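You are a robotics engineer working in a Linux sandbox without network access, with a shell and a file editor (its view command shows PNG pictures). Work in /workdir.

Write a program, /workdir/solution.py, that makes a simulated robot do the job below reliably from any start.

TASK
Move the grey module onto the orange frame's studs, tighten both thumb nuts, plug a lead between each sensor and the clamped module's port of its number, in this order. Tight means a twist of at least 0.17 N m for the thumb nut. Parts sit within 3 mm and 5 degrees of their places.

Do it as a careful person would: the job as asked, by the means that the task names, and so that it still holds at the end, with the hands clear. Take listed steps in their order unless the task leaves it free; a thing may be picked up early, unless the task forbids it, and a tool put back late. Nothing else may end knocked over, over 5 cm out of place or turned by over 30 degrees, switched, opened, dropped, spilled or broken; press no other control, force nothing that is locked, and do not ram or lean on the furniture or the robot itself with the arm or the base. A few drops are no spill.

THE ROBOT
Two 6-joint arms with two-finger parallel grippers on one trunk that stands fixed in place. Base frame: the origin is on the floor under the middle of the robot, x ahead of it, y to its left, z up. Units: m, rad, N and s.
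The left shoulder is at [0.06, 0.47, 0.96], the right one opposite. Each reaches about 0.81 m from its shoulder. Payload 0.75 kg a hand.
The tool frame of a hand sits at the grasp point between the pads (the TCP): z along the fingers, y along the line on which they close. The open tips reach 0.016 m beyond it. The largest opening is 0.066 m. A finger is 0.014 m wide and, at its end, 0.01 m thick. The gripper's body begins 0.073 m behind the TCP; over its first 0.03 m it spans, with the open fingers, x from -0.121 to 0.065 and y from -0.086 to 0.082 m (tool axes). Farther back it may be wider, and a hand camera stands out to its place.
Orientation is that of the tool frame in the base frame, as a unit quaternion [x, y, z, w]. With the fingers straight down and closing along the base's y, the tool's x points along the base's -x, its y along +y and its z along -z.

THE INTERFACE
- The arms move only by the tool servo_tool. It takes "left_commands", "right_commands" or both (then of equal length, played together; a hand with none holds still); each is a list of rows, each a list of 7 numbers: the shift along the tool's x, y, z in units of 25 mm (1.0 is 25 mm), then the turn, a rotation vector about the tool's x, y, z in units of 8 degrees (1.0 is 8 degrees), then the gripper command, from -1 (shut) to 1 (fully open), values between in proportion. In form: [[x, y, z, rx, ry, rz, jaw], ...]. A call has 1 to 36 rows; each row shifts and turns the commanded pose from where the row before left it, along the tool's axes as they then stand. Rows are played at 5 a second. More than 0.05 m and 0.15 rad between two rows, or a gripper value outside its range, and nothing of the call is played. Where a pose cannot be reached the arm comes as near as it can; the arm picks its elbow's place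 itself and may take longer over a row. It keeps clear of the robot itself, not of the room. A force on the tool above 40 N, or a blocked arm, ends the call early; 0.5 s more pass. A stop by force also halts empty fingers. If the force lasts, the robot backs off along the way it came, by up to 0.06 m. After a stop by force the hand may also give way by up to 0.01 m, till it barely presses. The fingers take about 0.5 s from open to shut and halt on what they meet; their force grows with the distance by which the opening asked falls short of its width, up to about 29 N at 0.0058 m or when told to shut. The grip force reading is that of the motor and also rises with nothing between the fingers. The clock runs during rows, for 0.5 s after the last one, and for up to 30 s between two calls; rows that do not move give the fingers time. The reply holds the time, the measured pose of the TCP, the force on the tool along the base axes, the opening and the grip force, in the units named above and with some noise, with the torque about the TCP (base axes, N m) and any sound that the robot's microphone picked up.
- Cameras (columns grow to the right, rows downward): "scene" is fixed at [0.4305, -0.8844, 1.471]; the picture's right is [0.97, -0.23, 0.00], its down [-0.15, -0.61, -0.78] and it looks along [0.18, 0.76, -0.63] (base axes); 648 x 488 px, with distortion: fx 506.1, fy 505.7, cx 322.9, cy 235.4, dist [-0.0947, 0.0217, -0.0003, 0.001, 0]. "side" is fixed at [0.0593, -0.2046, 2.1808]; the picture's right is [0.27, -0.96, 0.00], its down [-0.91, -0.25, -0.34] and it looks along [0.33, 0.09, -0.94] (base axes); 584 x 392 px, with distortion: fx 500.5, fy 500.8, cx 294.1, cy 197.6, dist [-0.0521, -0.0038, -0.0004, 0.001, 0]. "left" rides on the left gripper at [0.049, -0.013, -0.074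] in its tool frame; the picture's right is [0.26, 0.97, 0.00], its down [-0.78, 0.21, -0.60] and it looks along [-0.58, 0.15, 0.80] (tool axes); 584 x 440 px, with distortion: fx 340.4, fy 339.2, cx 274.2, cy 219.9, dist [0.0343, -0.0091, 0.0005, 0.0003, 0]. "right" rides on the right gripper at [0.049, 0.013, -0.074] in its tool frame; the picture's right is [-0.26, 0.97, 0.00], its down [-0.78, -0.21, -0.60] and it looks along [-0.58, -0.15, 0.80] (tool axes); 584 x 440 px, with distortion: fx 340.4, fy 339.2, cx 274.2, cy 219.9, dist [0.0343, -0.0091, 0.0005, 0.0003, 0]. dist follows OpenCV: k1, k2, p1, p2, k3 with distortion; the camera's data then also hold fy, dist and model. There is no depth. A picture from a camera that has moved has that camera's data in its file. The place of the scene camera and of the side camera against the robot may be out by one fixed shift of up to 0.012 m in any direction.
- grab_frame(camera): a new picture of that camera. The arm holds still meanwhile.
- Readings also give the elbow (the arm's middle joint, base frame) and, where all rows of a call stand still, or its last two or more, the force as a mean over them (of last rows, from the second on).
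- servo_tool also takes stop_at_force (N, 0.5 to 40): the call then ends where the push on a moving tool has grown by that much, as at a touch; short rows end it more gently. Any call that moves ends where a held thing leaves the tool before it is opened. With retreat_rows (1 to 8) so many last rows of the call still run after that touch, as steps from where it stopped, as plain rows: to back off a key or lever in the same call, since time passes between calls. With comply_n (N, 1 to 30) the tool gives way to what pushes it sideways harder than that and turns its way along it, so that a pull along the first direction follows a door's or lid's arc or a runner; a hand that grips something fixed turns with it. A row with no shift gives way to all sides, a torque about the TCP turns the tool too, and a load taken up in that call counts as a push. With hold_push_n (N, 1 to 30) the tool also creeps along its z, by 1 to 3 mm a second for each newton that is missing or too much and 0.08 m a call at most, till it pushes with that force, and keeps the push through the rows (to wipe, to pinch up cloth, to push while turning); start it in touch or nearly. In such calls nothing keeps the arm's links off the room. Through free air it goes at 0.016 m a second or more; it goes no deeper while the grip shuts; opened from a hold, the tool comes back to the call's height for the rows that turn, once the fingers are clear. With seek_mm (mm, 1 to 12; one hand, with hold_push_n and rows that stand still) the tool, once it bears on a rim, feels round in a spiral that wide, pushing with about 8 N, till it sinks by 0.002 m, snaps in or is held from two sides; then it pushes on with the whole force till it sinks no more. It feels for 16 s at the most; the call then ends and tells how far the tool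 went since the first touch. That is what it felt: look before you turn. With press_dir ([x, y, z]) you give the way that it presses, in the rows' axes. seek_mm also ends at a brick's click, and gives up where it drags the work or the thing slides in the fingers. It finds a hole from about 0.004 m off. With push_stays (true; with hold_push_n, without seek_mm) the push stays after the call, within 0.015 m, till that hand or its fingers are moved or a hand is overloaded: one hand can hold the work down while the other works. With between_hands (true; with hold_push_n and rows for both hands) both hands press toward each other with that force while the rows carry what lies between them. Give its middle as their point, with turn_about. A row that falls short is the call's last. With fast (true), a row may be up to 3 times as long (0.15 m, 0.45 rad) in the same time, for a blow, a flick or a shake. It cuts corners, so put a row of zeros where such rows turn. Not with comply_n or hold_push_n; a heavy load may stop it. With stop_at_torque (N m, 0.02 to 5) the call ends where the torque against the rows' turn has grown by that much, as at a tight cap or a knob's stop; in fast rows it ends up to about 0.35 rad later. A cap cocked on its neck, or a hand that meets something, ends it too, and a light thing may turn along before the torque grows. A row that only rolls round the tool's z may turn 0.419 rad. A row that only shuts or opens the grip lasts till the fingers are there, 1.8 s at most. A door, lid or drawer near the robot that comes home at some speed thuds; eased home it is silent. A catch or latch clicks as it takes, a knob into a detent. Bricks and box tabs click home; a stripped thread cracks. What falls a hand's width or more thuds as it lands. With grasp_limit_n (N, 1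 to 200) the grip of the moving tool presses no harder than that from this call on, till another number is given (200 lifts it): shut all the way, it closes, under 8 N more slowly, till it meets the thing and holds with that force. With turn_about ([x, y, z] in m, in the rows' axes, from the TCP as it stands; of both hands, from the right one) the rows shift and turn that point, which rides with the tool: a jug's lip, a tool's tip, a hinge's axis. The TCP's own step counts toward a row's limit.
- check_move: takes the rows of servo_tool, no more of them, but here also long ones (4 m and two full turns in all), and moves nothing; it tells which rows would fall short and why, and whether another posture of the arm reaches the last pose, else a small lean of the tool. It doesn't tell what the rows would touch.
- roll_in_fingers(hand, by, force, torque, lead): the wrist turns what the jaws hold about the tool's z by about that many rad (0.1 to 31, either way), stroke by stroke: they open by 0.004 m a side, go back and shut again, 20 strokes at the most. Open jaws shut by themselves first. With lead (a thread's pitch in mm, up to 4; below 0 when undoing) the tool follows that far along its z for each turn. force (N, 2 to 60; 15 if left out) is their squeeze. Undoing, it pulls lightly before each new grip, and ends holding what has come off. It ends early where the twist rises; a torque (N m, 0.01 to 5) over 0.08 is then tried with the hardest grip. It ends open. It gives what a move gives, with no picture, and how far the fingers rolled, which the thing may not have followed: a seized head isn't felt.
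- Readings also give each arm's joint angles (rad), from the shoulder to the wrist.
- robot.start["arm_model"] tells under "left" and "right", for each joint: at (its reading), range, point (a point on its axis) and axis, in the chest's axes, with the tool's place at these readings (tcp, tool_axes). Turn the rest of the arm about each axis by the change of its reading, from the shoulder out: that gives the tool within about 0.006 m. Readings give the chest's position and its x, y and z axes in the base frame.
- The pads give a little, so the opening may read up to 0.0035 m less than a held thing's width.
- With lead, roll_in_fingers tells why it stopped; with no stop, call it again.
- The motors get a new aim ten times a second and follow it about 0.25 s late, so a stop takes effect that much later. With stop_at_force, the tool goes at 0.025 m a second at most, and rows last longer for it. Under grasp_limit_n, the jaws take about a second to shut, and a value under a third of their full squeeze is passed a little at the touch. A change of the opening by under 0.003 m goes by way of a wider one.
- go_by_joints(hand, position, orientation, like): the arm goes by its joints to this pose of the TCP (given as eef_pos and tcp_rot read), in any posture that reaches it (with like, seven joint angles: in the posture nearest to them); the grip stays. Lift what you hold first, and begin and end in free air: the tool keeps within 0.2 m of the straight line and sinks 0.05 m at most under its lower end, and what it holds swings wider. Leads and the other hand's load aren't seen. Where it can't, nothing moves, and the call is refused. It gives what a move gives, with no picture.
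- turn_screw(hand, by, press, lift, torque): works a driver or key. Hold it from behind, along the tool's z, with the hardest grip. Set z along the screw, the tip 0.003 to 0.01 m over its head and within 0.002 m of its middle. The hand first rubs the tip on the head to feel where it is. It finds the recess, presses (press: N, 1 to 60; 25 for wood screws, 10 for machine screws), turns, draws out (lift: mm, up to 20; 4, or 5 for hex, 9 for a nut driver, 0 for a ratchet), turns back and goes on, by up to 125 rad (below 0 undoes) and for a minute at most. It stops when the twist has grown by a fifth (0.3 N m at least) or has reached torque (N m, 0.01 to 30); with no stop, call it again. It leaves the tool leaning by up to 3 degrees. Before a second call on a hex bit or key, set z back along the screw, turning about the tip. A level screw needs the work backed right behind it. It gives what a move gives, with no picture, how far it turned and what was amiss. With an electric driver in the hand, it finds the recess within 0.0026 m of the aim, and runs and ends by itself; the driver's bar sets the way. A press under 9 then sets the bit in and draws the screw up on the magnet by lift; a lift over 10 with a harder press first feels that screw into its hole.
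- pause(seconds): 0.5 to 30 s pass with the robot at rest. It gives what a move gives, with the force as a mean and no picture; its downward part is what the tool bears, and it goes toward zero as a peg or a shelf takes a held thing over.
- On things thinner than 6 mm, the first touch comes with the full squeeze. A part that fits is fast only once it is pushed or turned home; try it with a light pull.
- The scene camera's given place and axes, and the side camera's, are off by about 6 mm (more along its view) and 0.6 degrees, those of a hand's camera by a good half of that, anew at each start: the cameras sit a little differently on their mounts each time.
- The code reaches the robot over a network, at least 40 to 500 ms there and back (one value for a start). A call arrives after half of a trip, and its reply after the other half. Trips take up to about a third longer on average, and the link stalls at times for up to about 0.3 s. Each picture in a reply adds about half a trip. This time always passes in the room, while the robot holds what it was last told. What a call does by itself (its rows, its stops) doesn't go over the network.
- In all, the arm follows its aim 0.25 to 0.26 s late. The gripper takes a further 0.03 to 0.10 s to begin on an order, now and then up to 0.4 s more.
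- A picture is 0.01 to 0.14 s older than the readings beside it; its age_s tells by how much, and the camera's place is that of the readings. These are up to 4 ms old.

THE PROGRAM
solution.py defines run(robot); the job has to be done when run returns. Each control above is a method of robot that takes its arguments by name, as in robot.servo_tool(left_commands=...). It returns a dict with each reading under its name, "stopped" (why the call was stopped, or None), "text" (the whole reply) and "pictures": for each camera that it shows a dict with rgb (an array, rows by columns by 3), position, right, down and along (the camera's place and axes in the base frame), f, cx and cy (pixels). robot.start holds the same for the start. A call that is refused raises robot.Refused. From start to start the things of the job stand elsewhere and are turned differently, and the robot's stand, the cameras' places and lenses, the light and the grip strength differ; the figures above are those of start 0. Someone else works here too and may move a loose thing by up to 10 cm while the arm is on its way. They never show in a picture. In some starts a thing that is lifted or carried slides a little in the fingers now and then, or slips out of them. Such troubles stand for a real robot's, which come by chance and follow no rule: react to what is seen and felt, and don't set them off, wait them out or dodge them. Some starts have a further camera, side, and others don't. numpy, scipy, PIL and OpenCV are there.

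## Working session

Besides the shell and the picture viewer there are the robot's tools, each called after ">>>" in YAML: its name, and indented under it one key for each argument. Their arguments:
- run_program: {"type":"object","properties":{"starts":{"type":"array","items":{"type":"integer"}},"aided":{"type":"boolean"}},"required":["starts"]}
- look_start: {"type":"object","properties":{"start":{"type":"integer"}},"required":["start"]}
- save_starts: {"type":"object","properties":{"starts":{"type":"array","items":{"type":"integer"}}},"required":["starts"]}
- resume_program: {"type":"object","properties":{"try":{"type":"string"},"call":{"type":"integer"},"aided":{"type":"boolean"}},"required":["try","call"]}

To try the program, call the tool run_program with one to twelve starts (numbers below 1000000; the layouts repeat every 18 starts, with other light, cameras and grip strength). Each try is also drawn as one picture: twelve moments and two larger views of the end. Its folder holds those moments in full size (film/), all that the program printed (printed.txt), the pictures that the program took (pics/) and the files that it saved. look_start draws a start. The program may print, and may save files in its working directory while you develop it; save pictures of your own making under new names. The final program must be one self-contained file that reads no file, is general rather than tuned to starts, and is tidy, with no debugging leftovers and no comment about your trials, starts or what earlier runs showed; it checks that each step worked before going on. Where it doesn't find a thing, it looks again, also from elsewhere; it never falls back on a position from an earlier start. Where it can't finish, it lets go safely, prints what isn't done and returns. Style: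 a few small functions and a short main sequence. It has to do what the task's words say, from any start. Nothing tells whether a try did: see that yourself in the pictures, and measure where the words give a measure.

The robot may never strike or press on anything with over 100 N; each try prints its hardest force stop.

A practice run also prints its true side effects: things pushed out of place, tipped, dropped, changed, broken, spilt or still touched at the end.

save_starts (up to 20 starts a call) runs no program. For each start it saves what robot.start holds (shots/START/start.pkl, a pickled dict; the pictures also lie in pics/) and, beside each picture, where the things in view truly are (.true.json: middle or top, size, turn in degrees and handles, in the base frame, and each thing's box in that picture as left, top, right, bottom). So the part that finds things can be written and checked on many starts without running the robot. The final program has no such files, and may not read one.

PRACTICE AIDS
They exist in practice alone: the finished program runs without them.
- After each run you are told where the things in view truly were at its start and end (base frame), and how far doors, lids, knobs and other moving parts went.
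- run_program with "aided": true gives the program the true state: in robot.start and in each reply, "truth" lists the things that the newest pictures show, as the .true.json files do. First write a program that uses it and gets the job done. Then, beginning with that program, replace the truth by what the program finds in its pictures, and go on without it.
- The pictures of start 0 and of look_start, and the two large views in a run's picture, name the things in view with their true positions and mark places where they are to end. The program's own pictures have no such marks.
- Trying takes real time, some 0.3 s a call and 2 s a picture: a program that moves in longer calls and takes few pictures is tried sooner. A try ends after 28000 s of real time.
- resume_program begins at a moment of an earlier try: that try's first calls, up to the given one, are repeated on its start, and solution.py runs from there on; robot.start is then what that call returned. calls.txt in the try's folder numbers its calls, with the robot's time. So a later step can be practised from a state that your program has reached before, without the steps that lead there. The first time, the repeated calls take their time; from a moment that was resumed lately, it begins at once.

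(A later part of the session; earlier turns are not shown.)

```bash
cd /workdir && ls && wc -l src/*.py
```

```text
__pycache__
ba.py
bak
build.py
dev.py
e1.py
e10.py
e11.py
e12.py
e13.py
e14.py
e15.py
e16.py
e2.py
e3.py
e4.py
e5.py
e6.py
e7.py
e8.py
e9.py
ed.py
geo_fing.py
geo_frame.py
geo_mod.py
harness.py
kin.py
lg.sh
lib.py
mock.py
off.py
pics
runs
shots
show.py
solution.py
src
start0
t1.py
t10.py
t11.py
t12.py
t13.py
t14.py
t15.py
t16.py
t17.py
t18.py
t19.py
t2.py
t20.py
t21.py
t22.py
t23.py
t24.py
t25.py
t26.py
t27.py
t28.py
t3.py
t4.py
t5.py
t6.py
t7.py
t8.py
t9.py
tools.py
v
vis.py
   104 src/10_math.py
   255 src/20_arm.py
   172 src/30_see.py
   127 src/40_parts.py
   165 src/50_sight.py
   142 src/55_find.py
    79 src/60_job.py
    65 src/61_fit_in.py
   165 src/62_module.py
   227 src/64_nuts.py
   185 src/66_leads.py
   233 src/67_pass.py
   165 src/68_plug.py
    30 src/90_main.py
  2114 total
```

```bash
cd /workdir && cat src/00* src/10_math.py src/20_arm.py 2>/dev/null
```

```text
"""Mounts the module on the frame, tightens both thumb nuts and plugs in the four sensor leads."""
import itertools

import cv2
import numpy as np
from scipy.spatial.transform import Rotation

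# ---------------------------------------------------------------- poses (4 x 4 matrices; m, rad)

X, Y, Z = np.eye(3)
DEG, MM = np.pi / 180, 1e-3
inv, norm = np.linalg.inv, np.linalg.norm


class Trouble(Exception):
    """A step did not work; the text says which."""


def rot(vector):
    return Rotation.from_rotvec(vector).as_matrix()


def rotvec(R):
    return Rotation.from_matrix(R).as_rotvec()


def about(axis, angle):
    """Rotation about base axis 0, 1 or 2; the angle may be an array."""
    R = np.zeros(np.shape(angle) + (3, 3))
    i, j = (axis + 1) % 3, (axis + 2) % 3
    R[..., axis, axis] = 1
    R[..., i, i] = R[..., j, j] = np.cos(angle)
    R[..., j, i] = np.sin(angle)
    R[..., i, j] = -R[..., j, i]
    return R


def pose(R=np.eye(3), p=(0, 0, 0)):
    T = np.eye(4)
    T[:3, :3], T[:3, 3] = R, p
    return T


def flat(x, y, z, yaw=0.):
    return pose(about(2, yaw), (x, y, z))


def shifted(T, shift):
    return pose(T[:3, :3], T[:3, 3] + shift)


def nudged(T, step):
    """T shifted by step[:3] and turned by step[3:] about its own origin."""
    return pose(rot(step[3:]) @ T[:3, :3], T[:3, 3] + step[:3])


def gap(A, B):
    """The step that takes B to A."""
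    return np.r_[A[:3, 3] - B[:3, 3], rotvec(A[:3, :3] @ B[:3, :3].T)]


def apply(T, points):
    return np.asarray(points) @ T[:3, :3].T + T[:3, 3]


def unit(v):
    return np.asarray(v, float) / norm(v)


def wrap(angle):
    return (angle + np.pi) % (2 * np.pi) - np.pi


def heading(v):
    return np.arctan2(v[1], v[0])


def between(a, b):
    return np.arccos(np.clip(unit(a) @ unit(b), -1, 1))


def axes_along(z, toward=X):
    """Axes with this z, and x as near as it can be to `toward`."""
    z = unit(z)
    y = np.cross(z, toward)
    y = unit(y if norm(y) > 1e-6 else np.cross(z, Y))
    return np.c_[np.cross(y, z), y, z]


def leaning(azimuth, tilt, roll=0.):
    """Tool axes with the fingers `tilt` off straight down toward `azimuth`; roll 0 has the camera below."""
    return about(2, azimuth) @ about(1, np.pi - tilt) @ about(2, roll)


def spread(shift, turn):
    """Covariance of a pose from its standard deviations (one or three of each)."""
    return np.diag(np.r_[np.broadcast_to(shift, 3), np.broadcast_to(turn, 3)] ** 2)


def carried(covariance, A, point):
    """A covariance given in the axes of pose A, as that of a point which rides along (base axes)."""
    L = np.kron(np.eye(2), A[:3, :3])
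    L[:3, 3:] = np.cross(A[:3, :3].T, point - A[:3, 3]).T
    return L @ covariance @ L.T


# ---------------------------------------------------------------- the arms

SIDE = {'left': 1, 'right': -1}
UPPER_ARM, FOREARM, HAND, CROOK = np.hypot(.3, .06), .3, .1997, np.arctan2(.06, .3)
# The wrist is kept bent one way and the elbow off straight, where rows can be followed.
LOWEST = np.array([-2.9, -1.7, .47, -2.95, .24, -2.95])
HIGHEST = np.array([2.9, 1.215, 2.8, 2.95, 2.12, 2.95])
STIFFNESS = np.array([80., 240, 220, 55, 70, 25])
WIDEST = .066


def chain(shoulder, q):
    """Elbow, wrist, TCP and tool axes; q may hold many postures."""
    q = np.asarray(q)
    base = about(2, q[..., 0])
    elbow = shoulder + (base @ about(1, q[..., 1] + CROOK))[..., 2] * UPPER_ARM
    R = base @ about(1, q[..., 1] + q[..., 2])
    wrist = elbow + R[..., 2] * FOREARM
    R = R @ about(2, q[..., 3]) @ about(1, q[..., 4]) @ about(2, q[..., 5])
    return elbow, wrist, wrist + R[..., 2] * HAND, R


def solve_joints(shoulder, T):
    """Joint angles for a tool pose, as near as the arm's length allows."""
    w = T[:3, 3] - T[:3, 2] * HAND - shoulder
    bend = np.arccos(np.clip((w @ w - UPPER_ARM ** 2 - FOREARM ** 2) / (2 * UPPER_ARM * FOREARM), -1, 1))
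    lift = np.arctan2(norm(w[:2]), w[2]) - np.arctan2(FOREARM * np.sin(bend), UPPER_ARM + FOREARM * np.cos(bend))
    M = (about(2, heading(w)) @ about(1, lift + bend)).T @ T[:3, :3]
    return np.array([heading(w), lift - CROOK, bend + CROOK, np.arctan2(M[1, 2], M[0, 2]),
                     np.arccos(np.clip(M[2, 2], -1, 1)), np.arctan2(M[2, 1], -M[2, 0])])


def hand_balls(side, opening):
    """Balls (x, y, z, radius; tool axes) that cover the fingers, the gripper and its cameras."""
    balls = []
    for s in (1, -1):
        for x, y, z, r in ((2, 4, 10, 6), (1, 6, 0, 8), (5, 8, -13, 9), (-5, 8, -13, 9), (7, 12, -30, 12),
                           (-10, 12, -30, 12), (5, 18, -52, 20), (-10, 18, -52, 20)):
            balls.append((x, s * (opening / 2 / MM + y), z, r))
    balls += [(x, y, -93, 20) for x in (-12, 12) for y in (-66, -33, 0, 33, 66)]
    balls += [(47, y - 13 * side, z, 18) for y in (-12, 12) for z in (-91, -112)]
    balls += [(x, y, z, 24) for x, z in ((-50, -110), (-75, -100), (-97, -97), (-97, -125)) for y in (-10, 10)]
    balls += [(0, 0, z, 45) for z in (-130, -165, -200)]
    return np.array(balls) * MM


class Arm:
    """One arm. Its poses are true ones: the readings corrected by the joints' measured offsets."""

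    def __init__(self, robot, hand, room):
        self.robot, self.hand, self.room, self.side = robot, hand, room, SIDE[hand]
        self.shoulder = np.array(robot.start['chest position']) + [.06, .47 * self.side, 0]
        self.offsets, self.strain, self.lens, self.snaps = np.zeros(6), np.zeros(6), None, 0
        self.opening, self.other = WIDEST, None
        self.note(robot.start)
        self.carry()
        room.put(('post', hand), pose(p=self.shoulder), (-.095, -.095, -.2), (.095, .095, .02))
        self.aim = self.reading - self.friction(self.reading)[0]

    def note(self, reply):
        mirror = np.array([-self.side, 1, 1, -self.side, 1, -self.side])
        self.reading = np.delete(reply[self.hand + '_joint angles'], 2) * mirror
        self.rounding = reply[self.hand + '_eef_pos'] - self.tool_at(self.reading)[:3, 3]
        self.width = reply[self.hand + '_gripper_width']
        self.force = np.array(reply[self.hand + '_force'])

    def tool_at(self, q):
        return pose(*chain(self.shoulder, q)[:1:-1])

    def joints_for(self, T):
        return solve_joints(self.shoulder, T)

    @property
    def joints(self):
        return self.reading + self.offsets

    @property
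    def pose(self):
        return shifted(self.tool_at(self.joints), self.rounding)

    def slack(self, q):
        """How far a posture is from the joints' limits; the elbow needs more room than the others."""
        return np.minimum((q - self.offsets - LOWEST) * [1, 1, .5, 1, 1, 1], HIGHEST - q + self.offsets).min(-1)

    def jacobian(self, q, point):
        """How a point of the tool shifts, and the tool turns, with each joint."""
        at = pose(p=point)
        return np.array([gap(self.tool_at(q + 1e-5 * e) @ at, self.tool_at(q) @ at) for e in np.eye(6)]).T / 1e-5

    def friction(self, q):
        """How far each joint sags under its aim, and half the band in which it sticks."""
        reach = norm((self.tool_at(q)[:3, 3] - self.shoulder)[:2])
        return (np.array([0, 2.71 * reach - .23, .46, 0, .2, 0]) * DEG,
                np.array([.22, .36 + .7 * reach, .5, .15, .14, .3]) * DEG)

    # -- keeping clear

    def balls(self, q, opening=None):
        """Centres and radii of the balls that cover the arm in these postures: as it is, or empty with this opening."""
        elbow, wrist, tcp, R = chain(self.shoulder, np.atleast_2d(q))
        hand = np.vstack([hand_balls(self.side, self.width), self.load]) if opening is None else hand_balls(self.side, opening)
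        links = [elbow + (wrist - elbow) * t for t in np.linspace(0, .85, 6)]
        centres = np.concatenate([tcp[:, None] + hand[:, :3] @ R.swapaxes(1, 2), np.stack(links, 1)], 1)
        return centres, np.r_[hand[:, 3], [.045] * len(links)]

    def clearance(self, q, opening=None, alone=False):
        """Least distance to the things in the room and to the other arm, for each posture."""
        centres, radii = self.balls(q, opening)
        free = (self.room.distance(centres) - radii).min(1)
        if alone:
            return free
        others, sizes = self.other.balls(self.other.joints)
        apart = norm(centres[:, :, None] - others[0], axis=-1) - radii[:, None] - sizes
        return np.minimum(free, apart.min((1, 2)))

    def route(self, goal, margin=.025):
        """Postures that lead to the goal with room to spare, over a stop between if need be."""
        start, rng = self.joints, np.random.default_rng(0)
        ends = np.minimum(self.clearance([start, goal]) - 2 * MM, margin)

        def passable(a, b):
            qs = np.linspace(a, b, 3 + int(np.abs(b - a).max() / .05))
            away = [norm(self.balls(qs)[0] - self.balls(end)[0], axis=2).max(1) for end in (start, goal)]
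            needed = np.minimum(margin, np.minimum(ends[0] + .15 * away[0], ends[1] + .15 * away[1]))
            return (self.clearance(qs) >= needed - 1e-6).all()

        def raised(q, lift, back):
            T = self.tool_at(q)
            return self.joints_for(shifted(T, lift * Z + back * unit((self.shoulder - T[:3, 3]) * [1, 1, 0])))

        options = [[]] + [[raised(start, h, b), raised(goal, h, b)] for h in (.04, .09, .16) for b in (0, .06)]
        options += [[raised(start, *rng.uniform(0, .2, 2)),
                     raised(start + rng.uniform(size=6) * (goal - start), *rng.uniform([.05, 0], [.3, .25])),
                     raised(goal, *rng.uniform(0, .2, 2))] for _ in range(60)]
        for stops in options:
            stops = [start, *(np.clip(q, LOWEST + self.offsets, HIGHEST + self.offsets) for q in stops), goal]
            if all(passable(a, b) for a, b in zip(stops, stops[1:])):
                return stops[1:]
        raise Trouble('the %s arm finds no free way' % self.hand)

    # -- moving

    def call(self, name, **arguments):
        reply = getattr(self.robot, name)(**arguments)
        self.note(reply)
        self.other.note(reply)
        self.snaps += 'snap' in reply['text']
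        return reply

    def rows_to(self, aims):
        """Rows that take the commanded pose through these aims (joint angles as read)."""
        rows, jaw = [], float(np.clip(2 * self.opening / WIDEST - 1, -1, 1))
        for aim in aims:
            step = gap(self.tool_at(aim), self.tool_at(self.aim))
            for q in np.linspace(self.aim, aim, 2 + int(max(norm(step[:3]) / .045, norm(step[3:]) / .135)))[1:]:
                D = inv(self.tool_at(self.aim)) @ self.tool_at(q)
                rows.append(np.r_[D[:3, 3] / .025, rotvec(D[:3, :3]) / (8 * DEG), jaw].round(5).tolist())
                self.aim = q
        return rows

    def play(self, aims, **options):
        rows = self.rows_to(aims)
        for first in range(0, len(rows), 36):
            reply = self.call('servo_tool', **{self.hand + '_commands': rows[first:first + 36]}, **options)
            reply['short'] = bool(reply['stopped']) or 'out of reach' in reply['text']
            if reply['short']:
                self.aim, self.strain = self.reading - self.friction(self.reading)[0], np.zeros(6)
                break
        for arm in (self, self.other):
            if arm.width < arm.held - min(.004, arm.held / 2):
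                arm.carry()
                raise Trouble('a part slipped out of the %s hand' % arm.hand)
        return reply

    def follow(self, stops, pace=1., push=None, **options):
        """Runs through these postures, with each moving joint aimed past its friction.

        With push (a point of the tool, force and torque) the soft joints are strained so that it bears on so."""
        path = [self.joints]
        for q in stops:
            step, swing = gap(self.tool_at(q), self.tool_at(path[-1])), np.abs(q - path[-1])
            rows = max(norm(step[:3]) / .03, swing[:3].sum() / .08, swing[3:].sum() / .12) / pace
            path += list(np.linspace(path[-1], q, 2 + int(rows))[1:])
        lead, aims = self.aim - self.strain - self.reading + self.friction(self.reading)[0], []
        for before, q in zip(path, path[1:]):
            sag, band = self.friction(q)
            lead = np.clip(lead * (q != before) + 12 * (q - before), -band, band)
            self.strain = self.jacobian(q, push[0]).T @ np.r_[push[1], push[2]] / STIFFNESS if push else np.zeros(6)
            aims.append(q - self.offsets - sag + lead + self.strain)
        reply = self.play(aims, **options)
        if not push and not reply['short']:
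            trust = 1 if len(path) > 3 else .6
            self.aim = self.aim + trust * (self.reading - self.friction(self.reading)[0] + lead - self.aim)
        return reply

    def grip(self, opening, **options):
        if opening:
            self.carry()
        self.opening = opening
        return self.play([self.aim], **options)

    def carry(self, balls=np.zeros((0, 4)), grip=np.eye(4)):
        """Notes what the hand holds, as balls in the part's axes; `grip` is the tool's pose in those axes."""
        self.load, self.held = np.c_[apply(inv(grip), balls[:, :3]), balls[:, 3]], self.width * (len(balls) > 0)
        self.hold, self.taken_at = grip, self.pose

    def insist(self, stops, what, **options):
        reply = self.follow(stops, **options)
        if reply['short']:
            raise Trouble('the %s arm was held up on its way %s' % (self.hand, what))

    def move(self, T, pace=1.):
        """Goes to a pose round whatever is in the way."""
        goal = self.joints_for(T)
        if self.follow(self.route(goal), pace)['short']:
            self.insist(self.route(goal), 'to a pose', pace=pace / 2)

    def straight(self, T, start=None):
        """Postures along the straight line to a pose."""
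        start = self.pose if start is None else start
        step = gap(T, start)
        count = 1 + int(max(norm(step[:3]) / .015, norm(step[3:]) / .06))
        return np.array([self.joints_for(nudged(start, step * k / count)) for k in range(1, count + 1)])

    def slide(self, T, pace=.5, **options):
        """Goes straight to a pose."""
        stops = self.straight(T)
        if np.abs(np.diff(np.vstack([self.joints, stops]), axis=0)).max() > .7:
            raise Trouble('the %s wrist cannot follow a straight line' % self.hand)
        return self.follow(stops, pace, **options)

    def settle(self, T, point=(0, 0, 0), within=1.2 * MM, tries=6):
        """Works a point of the tool onto its place; each joint that is near enough is left alone."""
        for _ in range(tries):
            now = self.pose
            miss, askew = apply(T, point) - apply(now, point), norm(gap(T, now)[3:]) > .8 * DEG
            if norm(miss) < within and not askew:
                break
            step = self.joints_for(T if askew else shifted(now, miss)) - self.joints_for(now)
            if not askew:
                J = self.jacobian(self.joints, point)[:3, :3]
                step[:3], step[3:] = np.linalg.solve(J.T @ J + 1e-3 * np.eye(3), J.T @ miss), 0
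                step[:3] *= norm(J, axis=0) * np.abs(step[:3]) > within / 2
            self.follow([self.joints + step])
        if norm(apply(T, point) - apply(self.pose, point)) > within * 1.5: say('UNSETTLED', self.hand, (apply(T, point) - apply(self.pose, point)) * 1000, within, tries)  #DEV
        return norm(apply(T, point) - apply(self.pose, point))

    def press(self, T, point, force, torque=(0, 0, 0), pace=.25, **options):
        """Aims at a pose in contact; each joint that is near enough is left alone."""
        stops = self.straight(T)
        idle = (norm(self.jacobian(self.joints, point)[:3], axis=0) + .1) * np.abs(stops - self.joints).max(0) < .5 * MM
        stops[:, idle] = self.joints[idle]
        return self.follow(stops, pace, (point, force, torque), **options)
```

```bash
cd /workdir && cat src/30_see.py src/40_parts.py
```

```text
# ---------------------------------------------------------------- pictures, and fitting a part's edges to them

LIGHT, WARM, ANY = range(3)


class View:
    """A picture, the pose of its camera (T) and the mask of pixels that the fingers leave free."""

    def __init__(self, picture):
        self.rgb = picture['rgb']
        self.height, self.width = self.rgb.shape[:2]
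        self.focal = np.array([picture['f'], picture.get('fy', picture['f'])])
        self.centre = np.array([picture['cx'], picture['cy']])
        self.dist = np.array(picture.get('dist', np.zeros(5)), float)
        R = np.array([picture['right'], picture['down'], picture['along']]).T
        self.T = pose(Rotation.from_matrix(R).as_matrix(), picture['position'])
        self.free = np.ones((self.height, self.width), np.uint8)
        colour = self.rgb.astype(np.float32)
        grey = colour.mean(2)
        self.white = max(np.percentile(grey, 90), 40)
        self.channels = np.dstack([grey, .7 * (colour[..., 0] - colour[..., 2])]) / self.white

    def pixels(self, P):
        """Pixels of points given in the camera's axes."""
        x, y = np.moveaxis(np.clip(P[..., :2] / np.maximum(P[..., 2:], 1e-3), -2, 2), -1, 0)
        r = np.minimum(x * x + y * y, 1.5)
        k1, k2, p1, p2 = self.dist[:4]
        d = 1 + k1 * r + k2 * r * r
        return np.stack([x * d + 2 * p1 * x * y + p2 * (r + 2 * x * x),
                         y * d + p1 * (r + 2 * y * y) + 2 * p2 * x * y], -1) * self.focal + self.centre

    def project(self, points):
        return self.pixels(apply(inv(self.T), points))

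    def rays(self, pixels):
        K = np.array([[self.focal[0], 0, self.centre[0]], [0, self.focal[1], self.centre[1]], [0, 0, 1]])
        m = cv2.undistortPoints(np.asarray(pixels, float).reshape(-1, 1, 2), K, self.dist).reshape(-1, 2)
        return np.c_[m, np.ones(len(m))] @ self.T[:3, :3].T

    def sample(self, image, points):
        """The image's values at a grid of points, and where they are seen."""
        u = self.project(points).astype(np.float32)
        return (cv2.remap(image, u[..., 0], u[..., 1], cv2.INTER_LINEAR),
                cv2.remap(self.free, u[..., 0], u[..., 1], cv2.INTER_NEAREST) > 0)

    def cover(self, points, margin=4):
        """Masks the hull of these points (camera axes)."""
        hull = cv2.convexHull(np.int32(np.clip(self.pixels(points), -2000, 2000)))
        cv2.fillConvexPoly(self.free, hull, 0)
        cv2.polylines(self.free, [hull], True, 0, 2 * margin)


def edge_points(points, along, outward, channel, sign):
    """Rows of point, tangent, outward way, channel, and sign of inside less outside (0: either)."""
    n = len(points)
    return np.c_[points, np.broadcast_to(along, (n, 3)), np.broadcast_to(outward, (n, 3)),
                 np.full(n, channel), np.full(n, sign)]


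def segment(a, b, outward, channel, sign, n):
    a, b = np.asarray(a, float), np.asarray(b, float)
    return edge_points(a + np.outer((np.arange(n) + .5) / n * .9 + .05, b - a), unit(b - a), outward, channel, sign)


def circle(centre, radius, channel, sign, n=16):
    outward = about(2, np.arange(n) * 2 * np.pi / n)[..., 0]
    return edge_points(centre + radius * outward, np.cross(Z, outward), outward, channel, sign)


def arc(z, radius, eye, near, channel, sign, n=16, centre=(0, 0)):
    """The near or the far half of a circle round the z axis."""
    E = circle(np.array([*centre, z]), radius, channel, sign, n)
    facing = ((eye - E[:, :3]) * E[:, 6:9]).sum(1) / norm(eye - E[:, :3], axis=1)
    return E[facing > .1 if near else facing < -.1]


def rectangle(centre, hx, hy, channel, sign, nx=4, ny=4):
    c = np.asarray(centre, float)
    return np.vstack([segment(c + s * a - b, c + s * a + b, s * unit(a), channel, sign, n)
                      for a, b, n in ((hx * X, hy * Y, ny), (hy * Y, hx * X, nx)) for s in (1, -1)])


def outline(low, high, eye, channel, sign, counts, bevel=0., foot=True):
    """The silhouette of a box with rounded edges."""
    box, E = np.array([low, high], float), [np.zeros((0, 11))]
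    for a, sb, sc in itertools.product(range(3), (-1, 1), (-1, 1)):
        b, c = (a + 1) % 3, (a + 2) % 3
        p, corner, outward = box[0].copy(), np.zeros(3), np.zeros(3)
        p[b], p[c], corner[b], corner[c] = box[int(sb > 0), b], box[int(sc > 0), c], sb, sc
        facing = (eye - p) * corner
        if facing[b] * facing[c] < 0 and (foot or a == 2 or p[2] > low[2]):
            outward[b], outward[c] = sb * abs(facing[c]), sc * abs(facing[b])
            p += (unit(outward) - corner) * bevel
            E.append(segment(p, p + np.eye(3)[a] * (box[1, a] - box[0, a]), unit(outward), channel, sign, counts[a]))
    return np.vstack(E)


def flanks(r0, r1, z0, z1, eye, channel, sign, n=4, centre=(0, 0)):
    """The two sides of a cylinder or cone along z."""
    c = np.array([*centre, 0.])
    half = np.arccos(min(1, r0 / max(norm((eye - c)[:2]), 1e-6)))
    return np.vstack([segment(c + o * r0 + z0 * Z, c + o * r1 + z1 * Z, o, channel, sign, n)
                      for o in about(2, heading(eye - c) + np.array([half, -half]))[..., 0]])


def unhidden(E, eye, boxes, inset=1.5 * MM):
    """The edge points that no box hides from the eye."""
    length = norm(eye - E[:, :3], axis=1)
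    way = (eye - E[:, :3]) / length[:, None] + 1e-9
    seen = np.ones(len(E), bool)
    for low, high in boxes:
        a, b = (np.add(low, inset) - E[:, :3]) / way, (np.subtract(high, inset) - E[:, :3]) / way
        enter, leave = np.minimum(a, b).max(1), np.maximum(a, b).min(1)
        seen &= ~((enter < leave) & (leave > 0) & (enter < length))
    return E[seen]


def match_edges(view, C, E, reach):
    """For the model points in view (C: model to camera): point, normal, pixels to the nearest edge, its weight."""
    P = apply(C, E[:, :3])
    u = view.pixels(P)
    seen = (P[:, 2] > .02) & (u > 3).all(1) & (u < [view.width - 4, view.height - 4]).all(1)
    seen[seen] = view.free[u[seen, 1].astype(int), u[seen, 0].astype(int)] > 0
    E, P, u = E[seen], P[seen], u[seen]
    if not len(E):
        return P, u, np.zeros(0), np.zeros(0)
    along, outward = (view.pixels(P + E[:, k:k + 3] @ C[:3, :3].T * MM) - u for k in (3, 6))
    along /= norm(along, axis=1, keepdims=True) + 1e-9
    normal = np.c_[-along[:, 1], along[:, 0]]
    normal *= np.sign((outward * normal).sum(1) + 1e-12)[:, None]
    steps = np.arange(-np.ceil(reach) - 2, np.ceil(reach) + 3)
    lines = [(u[:, None] + steps[:, None] * normal[:, None] + s * along[:, None]).astype(np.float32)
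             for s in (0, -1.2, 1.2)]
    profile = np.mean([cv2.remap(view.channels, g[..., 0], g[..., 1], cv2.INTER_LINEAR,
                                 borderMode=cv2.BORDER_REPLICATE) for g in lines], 0)
    free = cv2.remap(view.free, lines[0][..., 0], lines[0][..., 1], cv2.INTER_NEAREST)[:, 1:-1] > 0
    fall, channel, sign = profile[:, :-2] - profile[:, 2:], E[:, 9:10], E[:, 10:]
    single = np.where(channel == LIGHT, fall[..., 0], fall[..., 1])
    g = np.where(channel == ANY, norm(fall, axis=2), np.where(sign == 0, np.abs(single), single * sign)) * free
    peaks = (g[:, 1:-1] >= g[:, :-2]) & (g[:, 1:-1] > g[:, 2:])
    score = np.sqrt(np.maximum(g[:, 1:-1], 0)) * peaks * np.exp(-.5 * (steps[2:-2] / (.8 * reach)) ** 2)
    k, each = score.argmax(1) + 1, np.arange(len(E))
    a, b, c = g[each, k - 1], g[each, k], g[each, k + 1]
    offset = steps[k + 1] + np.clip(.5 * (a - c) / np.minimum(a - 2 * b + c, -1e-6), -.6, .6)
    return P, normal, offset, np.clip((b - .025) / .08, 0, 1) * (score.max(1) > 0)


class Fit:
    """Pose T of a model fitted to some views, given a guess with its covariance and the search widths in pixels."""

    def __init__(self, views, model, guess, covariance, reaches=(12, 8, 5, 3, 2, 2), start=None):
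        self.T, prior = guess if start is None else start, inv(covariance)
        for reach in reaches:
            J, offset, weight = (np.concatenate(part) for part in zip(*(self.measure(v, model, reach) for v in views)))
            step, scale = np.zeros(6), max(reach / 3, .6)
            for _ in range(4):
                w = weight / (1 + ((offset - J @ step) / scale) ** 2) ** 2 / (2 * scale) ** 2
                self.information = (J.T * w) @ J
                step = np.linalg.solve(self.information + prior, (J.T * w) @ offset - prior @ gap(self.T, guess))
            self.T = nudged(self.T, step)
        self.support = (weight * (np.abs(offset - J @ step) < reach / 2)).sum()
        self.share = self.support / max(len(offset), 1)

    def measure(self, view, model, reach):
        C = inv(view.T) @ self.T
        P, normal, offset, weight = match_edges(view, C, model(inv(C)[:3, 3]), reach)
        g = normal * view.focal
        g = np.c_[g, -(g * P[:, :2]).sum(1) / P[:, 2]] / P[:, 2:]
        R = view.T[:3, :3]
        return np.c_[g @ R.T, np.cross(P - C[:3, 3], g) @ R.T], offset, weight


# ---------------------------------------------------------------- the parts' shapes

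# Frame: origin on the middle of its plate, x from the sensors toward the studs.
PLATE, FEET, PLATE_HEIGHT = np.array([.1, .15]), np.array([.09, .175]), .042
SENSORS = np.array([[-.0562, y, .036] for y in (.114, .038, -.038, -.114)])
SENSOR_LABELS = SENSORS * [0, 1, 0] + [-.0853, 0, 0]
STUDS = np.array([[.051, .108, .012], [.051, -.108, .012]])
FRAME_BLOCKS = [((x - .0137, y - .0137, 0), (x + .0137, y + .0137, z)) for x, y, z in SENSORS]
FRAME_BLOCKS += [((.0717, -.0597, 0), (.0827, .0597, .0117))]
# Module: origin under the middle of its flange; the ports in the order of their numbers.
FLANGE, BODY = np.array([.0258, .122, .003]), ((-.0274, -.0657, .003), (.0274, .0657, .045))
PORTS = np.array([[.0077, y, .046] for y in (.048, .016, -.016, -.048)])
HOLES = np.array([[.0109, .108, .003], [.0109, -.108, .003]])
SEAT, STUD_HEIGHT = flat(STUDS[0, 0] - HOLES[0, 0], 0, .0013), .0143
# Nut: origin under its neck. Plug: origin on its tip, z toward the lead.
NUT_RADIUS, NECK_RADIUS, NUT_NECK, NUT_HEIGHT = .0122, .008, .0075, .02
TIP, RING, PLUG, PLUG_RADIUS, CABLE, CABLE_RADIUS = .01, .023, .054, .007, .27, .0025


def frame_edges(eye, fine=True):
    E = [outline((*-PLATE, -.0117), (*PLATE, 0), eye, WARM, 1, (25, 36, 2), .0015),
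         outline(*FRAME_BLOCKS[-1], eye, WARM, -1, (2, 14, 2))]
    for block, socket, label in zip(FRAME_BLOCKS, SENSORS, SENSOR_LABELS):
        E += [outline(*block, eye, LIGHT, -1, (4, 4, 4), .001), rectangle(label, .0111, .0152, WARM, -1)]
        E += [circle(socket, .0088, LIGHT, 1)] * fine
    return unhidden(np.vstack(E), eye, FRAME_BLOCKS)


def module_edges(eye):
    rim = rectangle((0, 0, FLANGE[2]), *FLANGE[:2], ANY, 0, 8, 40)
    E = [outline(*BODY, eye, ANY, 0, (5, 16, 5), .003, foot=False), rim[np.abs(rim[:, 1]) > .075],
         rectangle((-.01535, 0, BODY[1][2]), .00815, .0622, LIGHT, 1, 3, 16)]
    E += [circle(port, .0085, ANY, 0) for port in PORTS] + [circle(port, .0043, LIGHT, -1, 10) for port in PORTS]
    E += [circle(hole, .00335, LIGHT, -1, 10) for hole in HOLES]
    return unhidden(np.vstack(E), eye, [BODY])


def nut_edges(eye):
    foot = np.vstack([flanks(NECK_RADIUS, NECK_RADIUS, 0, NUT_NECK, eye, LIGHT, -1, 5),
                      arc(0, NECK_RADIUS, eye, True, LIGHT, -1)])
    way = eye - foot[:, :3]
    under = foot[:, :2] + way[:, :2] * ((NUT_NECK - foot[:, 2]) / np.maximum(way[:, 2], 1e-6))[:, None]
    return np.vstack([circle(NUT_HEIGHT * Z, NUT_RADIUS - .3 * MM, ANY, 0, 36), foot[norm(under, axis=1) > .013],
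                      flanks(NUT_RADIUS, NUT_RADIUS, NUT_NECK, NUT_HEIGHT, eye, ANY, 0, 6),
                      arc(NUT_NECK, NUT_RADIUS - .2 * MM, eye, True, ANY, 0, 24)])


def plug_edges(eye):
    def seam(z, radius, channel, sign, near=True, n=16):
        E = arc(z, radius, eye, near, channel, sign, n)
        E[:, 6:9] = Z
        return E

    from_tip = eye[2] < TIP
    E = np.vstack([flanks(.004, .004, .001, TIP - .001, eye, ANY, 0, 4), seam(.0003, .0035, ANY, 0, not from_tip, 12),
                   flanks(.0075, .0075, TIP, RING, eye, ANY, 0, 6), seam(TIP, .0074, LIGHT, -1), seam(RING, .0074, LIGHT, 1),
                   flanks(.007, .007, RING + .001, .044, eye, ANY, 0, 9), flanks(.007, .005, .0441, .046, eye, ANY, 0, 1),
                   flanks(.004, .003, .047, PLUG, eye, ANY, 0, 3), seam(PLUG, .0027, WARM, -1, n=12),
                   flanks(.0025, .0025, PLUG + .001, PLUG + .006, eye, WARM, 1, 3)])
    return unhidden(E, eye, [((-.0062, -.0062, TIP), (.0062, .0062, .045))], .0011)


def finger_edges(width):
    x, z, E = .0027, .0163, []
    for s in (1, -1):
        y = s * width / 2
        E += [segment((x - .0049, y, z), (x + .0049, y, z), Z, LIGHT, -1, 5),
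              segment((x - .0049, y, z), (x - .0255, y + s * .0057, -.041), -X, LIGHT, -1, 20),
              segment((x + .0049, y + s * .0025, z), (x + .0145, y + s * .0224, -.031), X + s * Y + Z, LIGHT, -1, 24)[:16]]
    return np.vstack(E)


def finger_hulls(width):
    """Corner points (tool axes) of solids that hide as much of a hand's picture as the fingers do."""
    wedge = np.array([[-2.2, 0, 16.3], [7.6, 0, 16.3], [7.6, 2.5, 16.3], [-23, 5, -41], [19, 5, -41], [19, 27, -41],
                      [-23, 27, -41], [-40, 8, -70], [-40, 45, -70]])
    root = np.array([[x, y, z] for x in (-24, 21) for y in (8, 50) for z in (-30, -62)])
    return [(hull * MM + [0, width / 2, 0]) * [1, s, 1] for hull in (wedge, root) for s in (1, -1)]


# ---------------------------------------------------------------- the room


class Room:
    """What is known of the things on the table, as boxes to keep clear of."""

    def __init__(self, chest):
        self.frame, self.boxes, self.depth, self.bays = None, {}, .62, {}
        self.put('stand', pose(p=chest), (-.3, -.7, -.9), (.178, .7, -.12))

    @property
    def table(self):
        return .88 if self.frame is None else self.frame[2, 3] - PLATE_HEIGHT

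    def put(self, name, T, low, high):
        self.boxes[name] = (inv(T), np.add(high, low) / 2, np.subtract(high, low) / 2)

    def clear(self, kind):
        self.boxes = {name: box for name, box in self.boxes.items() if name[0] != kind}

    def set_frame(self, T):
        self.frame = T
        self.put('plate', T, (*-PLATE, -PLATE_HEIGHT), (*PLATE, 0))
        self.put('feet', T, (*-FEET, -PLATE_HEIGHT), (*FEET, .004 - PLATE_HEIGHT))
        for k, block in enumerate(FRAME_BLOCKS):
            self.put(('block', k), T, *block)

    def open_up(self, p):
        """Notes that a loose part lies here, so the table is free that far."""
        self.bays[round(p[1], 1)] = max(self.bays.get(round(p[1], 1), 0), p[0] + .03)

    def solid(self, points, skip=None):
        """Distance to the table and the boxes."""
        least = points[..., 2] - self.table
        for T, centre, half in (box for name, box in self.boxes.items() if name[0] != skip):
            out = np.abs(apply(T, points) - centre) - half
            least = np.minimum(least, norm(np.maximum(out, 0), axis=-1) + np.minimum(out.max(-1), 0))
        return least

    def distance(self, points):
        """Beyond `depth` stand things that lean back from the work; they count as a sloping wall."""
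        depth = self.depth
        for y, x in self.bays.items():
            depth = np.maximum(depth, x - np.maximum(np.abs(points[..., 1] - y) - .12, 0))
        return np.minimum(self.solid(points), depth + .45 * (points[..., 2] - self.table) - points[..., 0])
```

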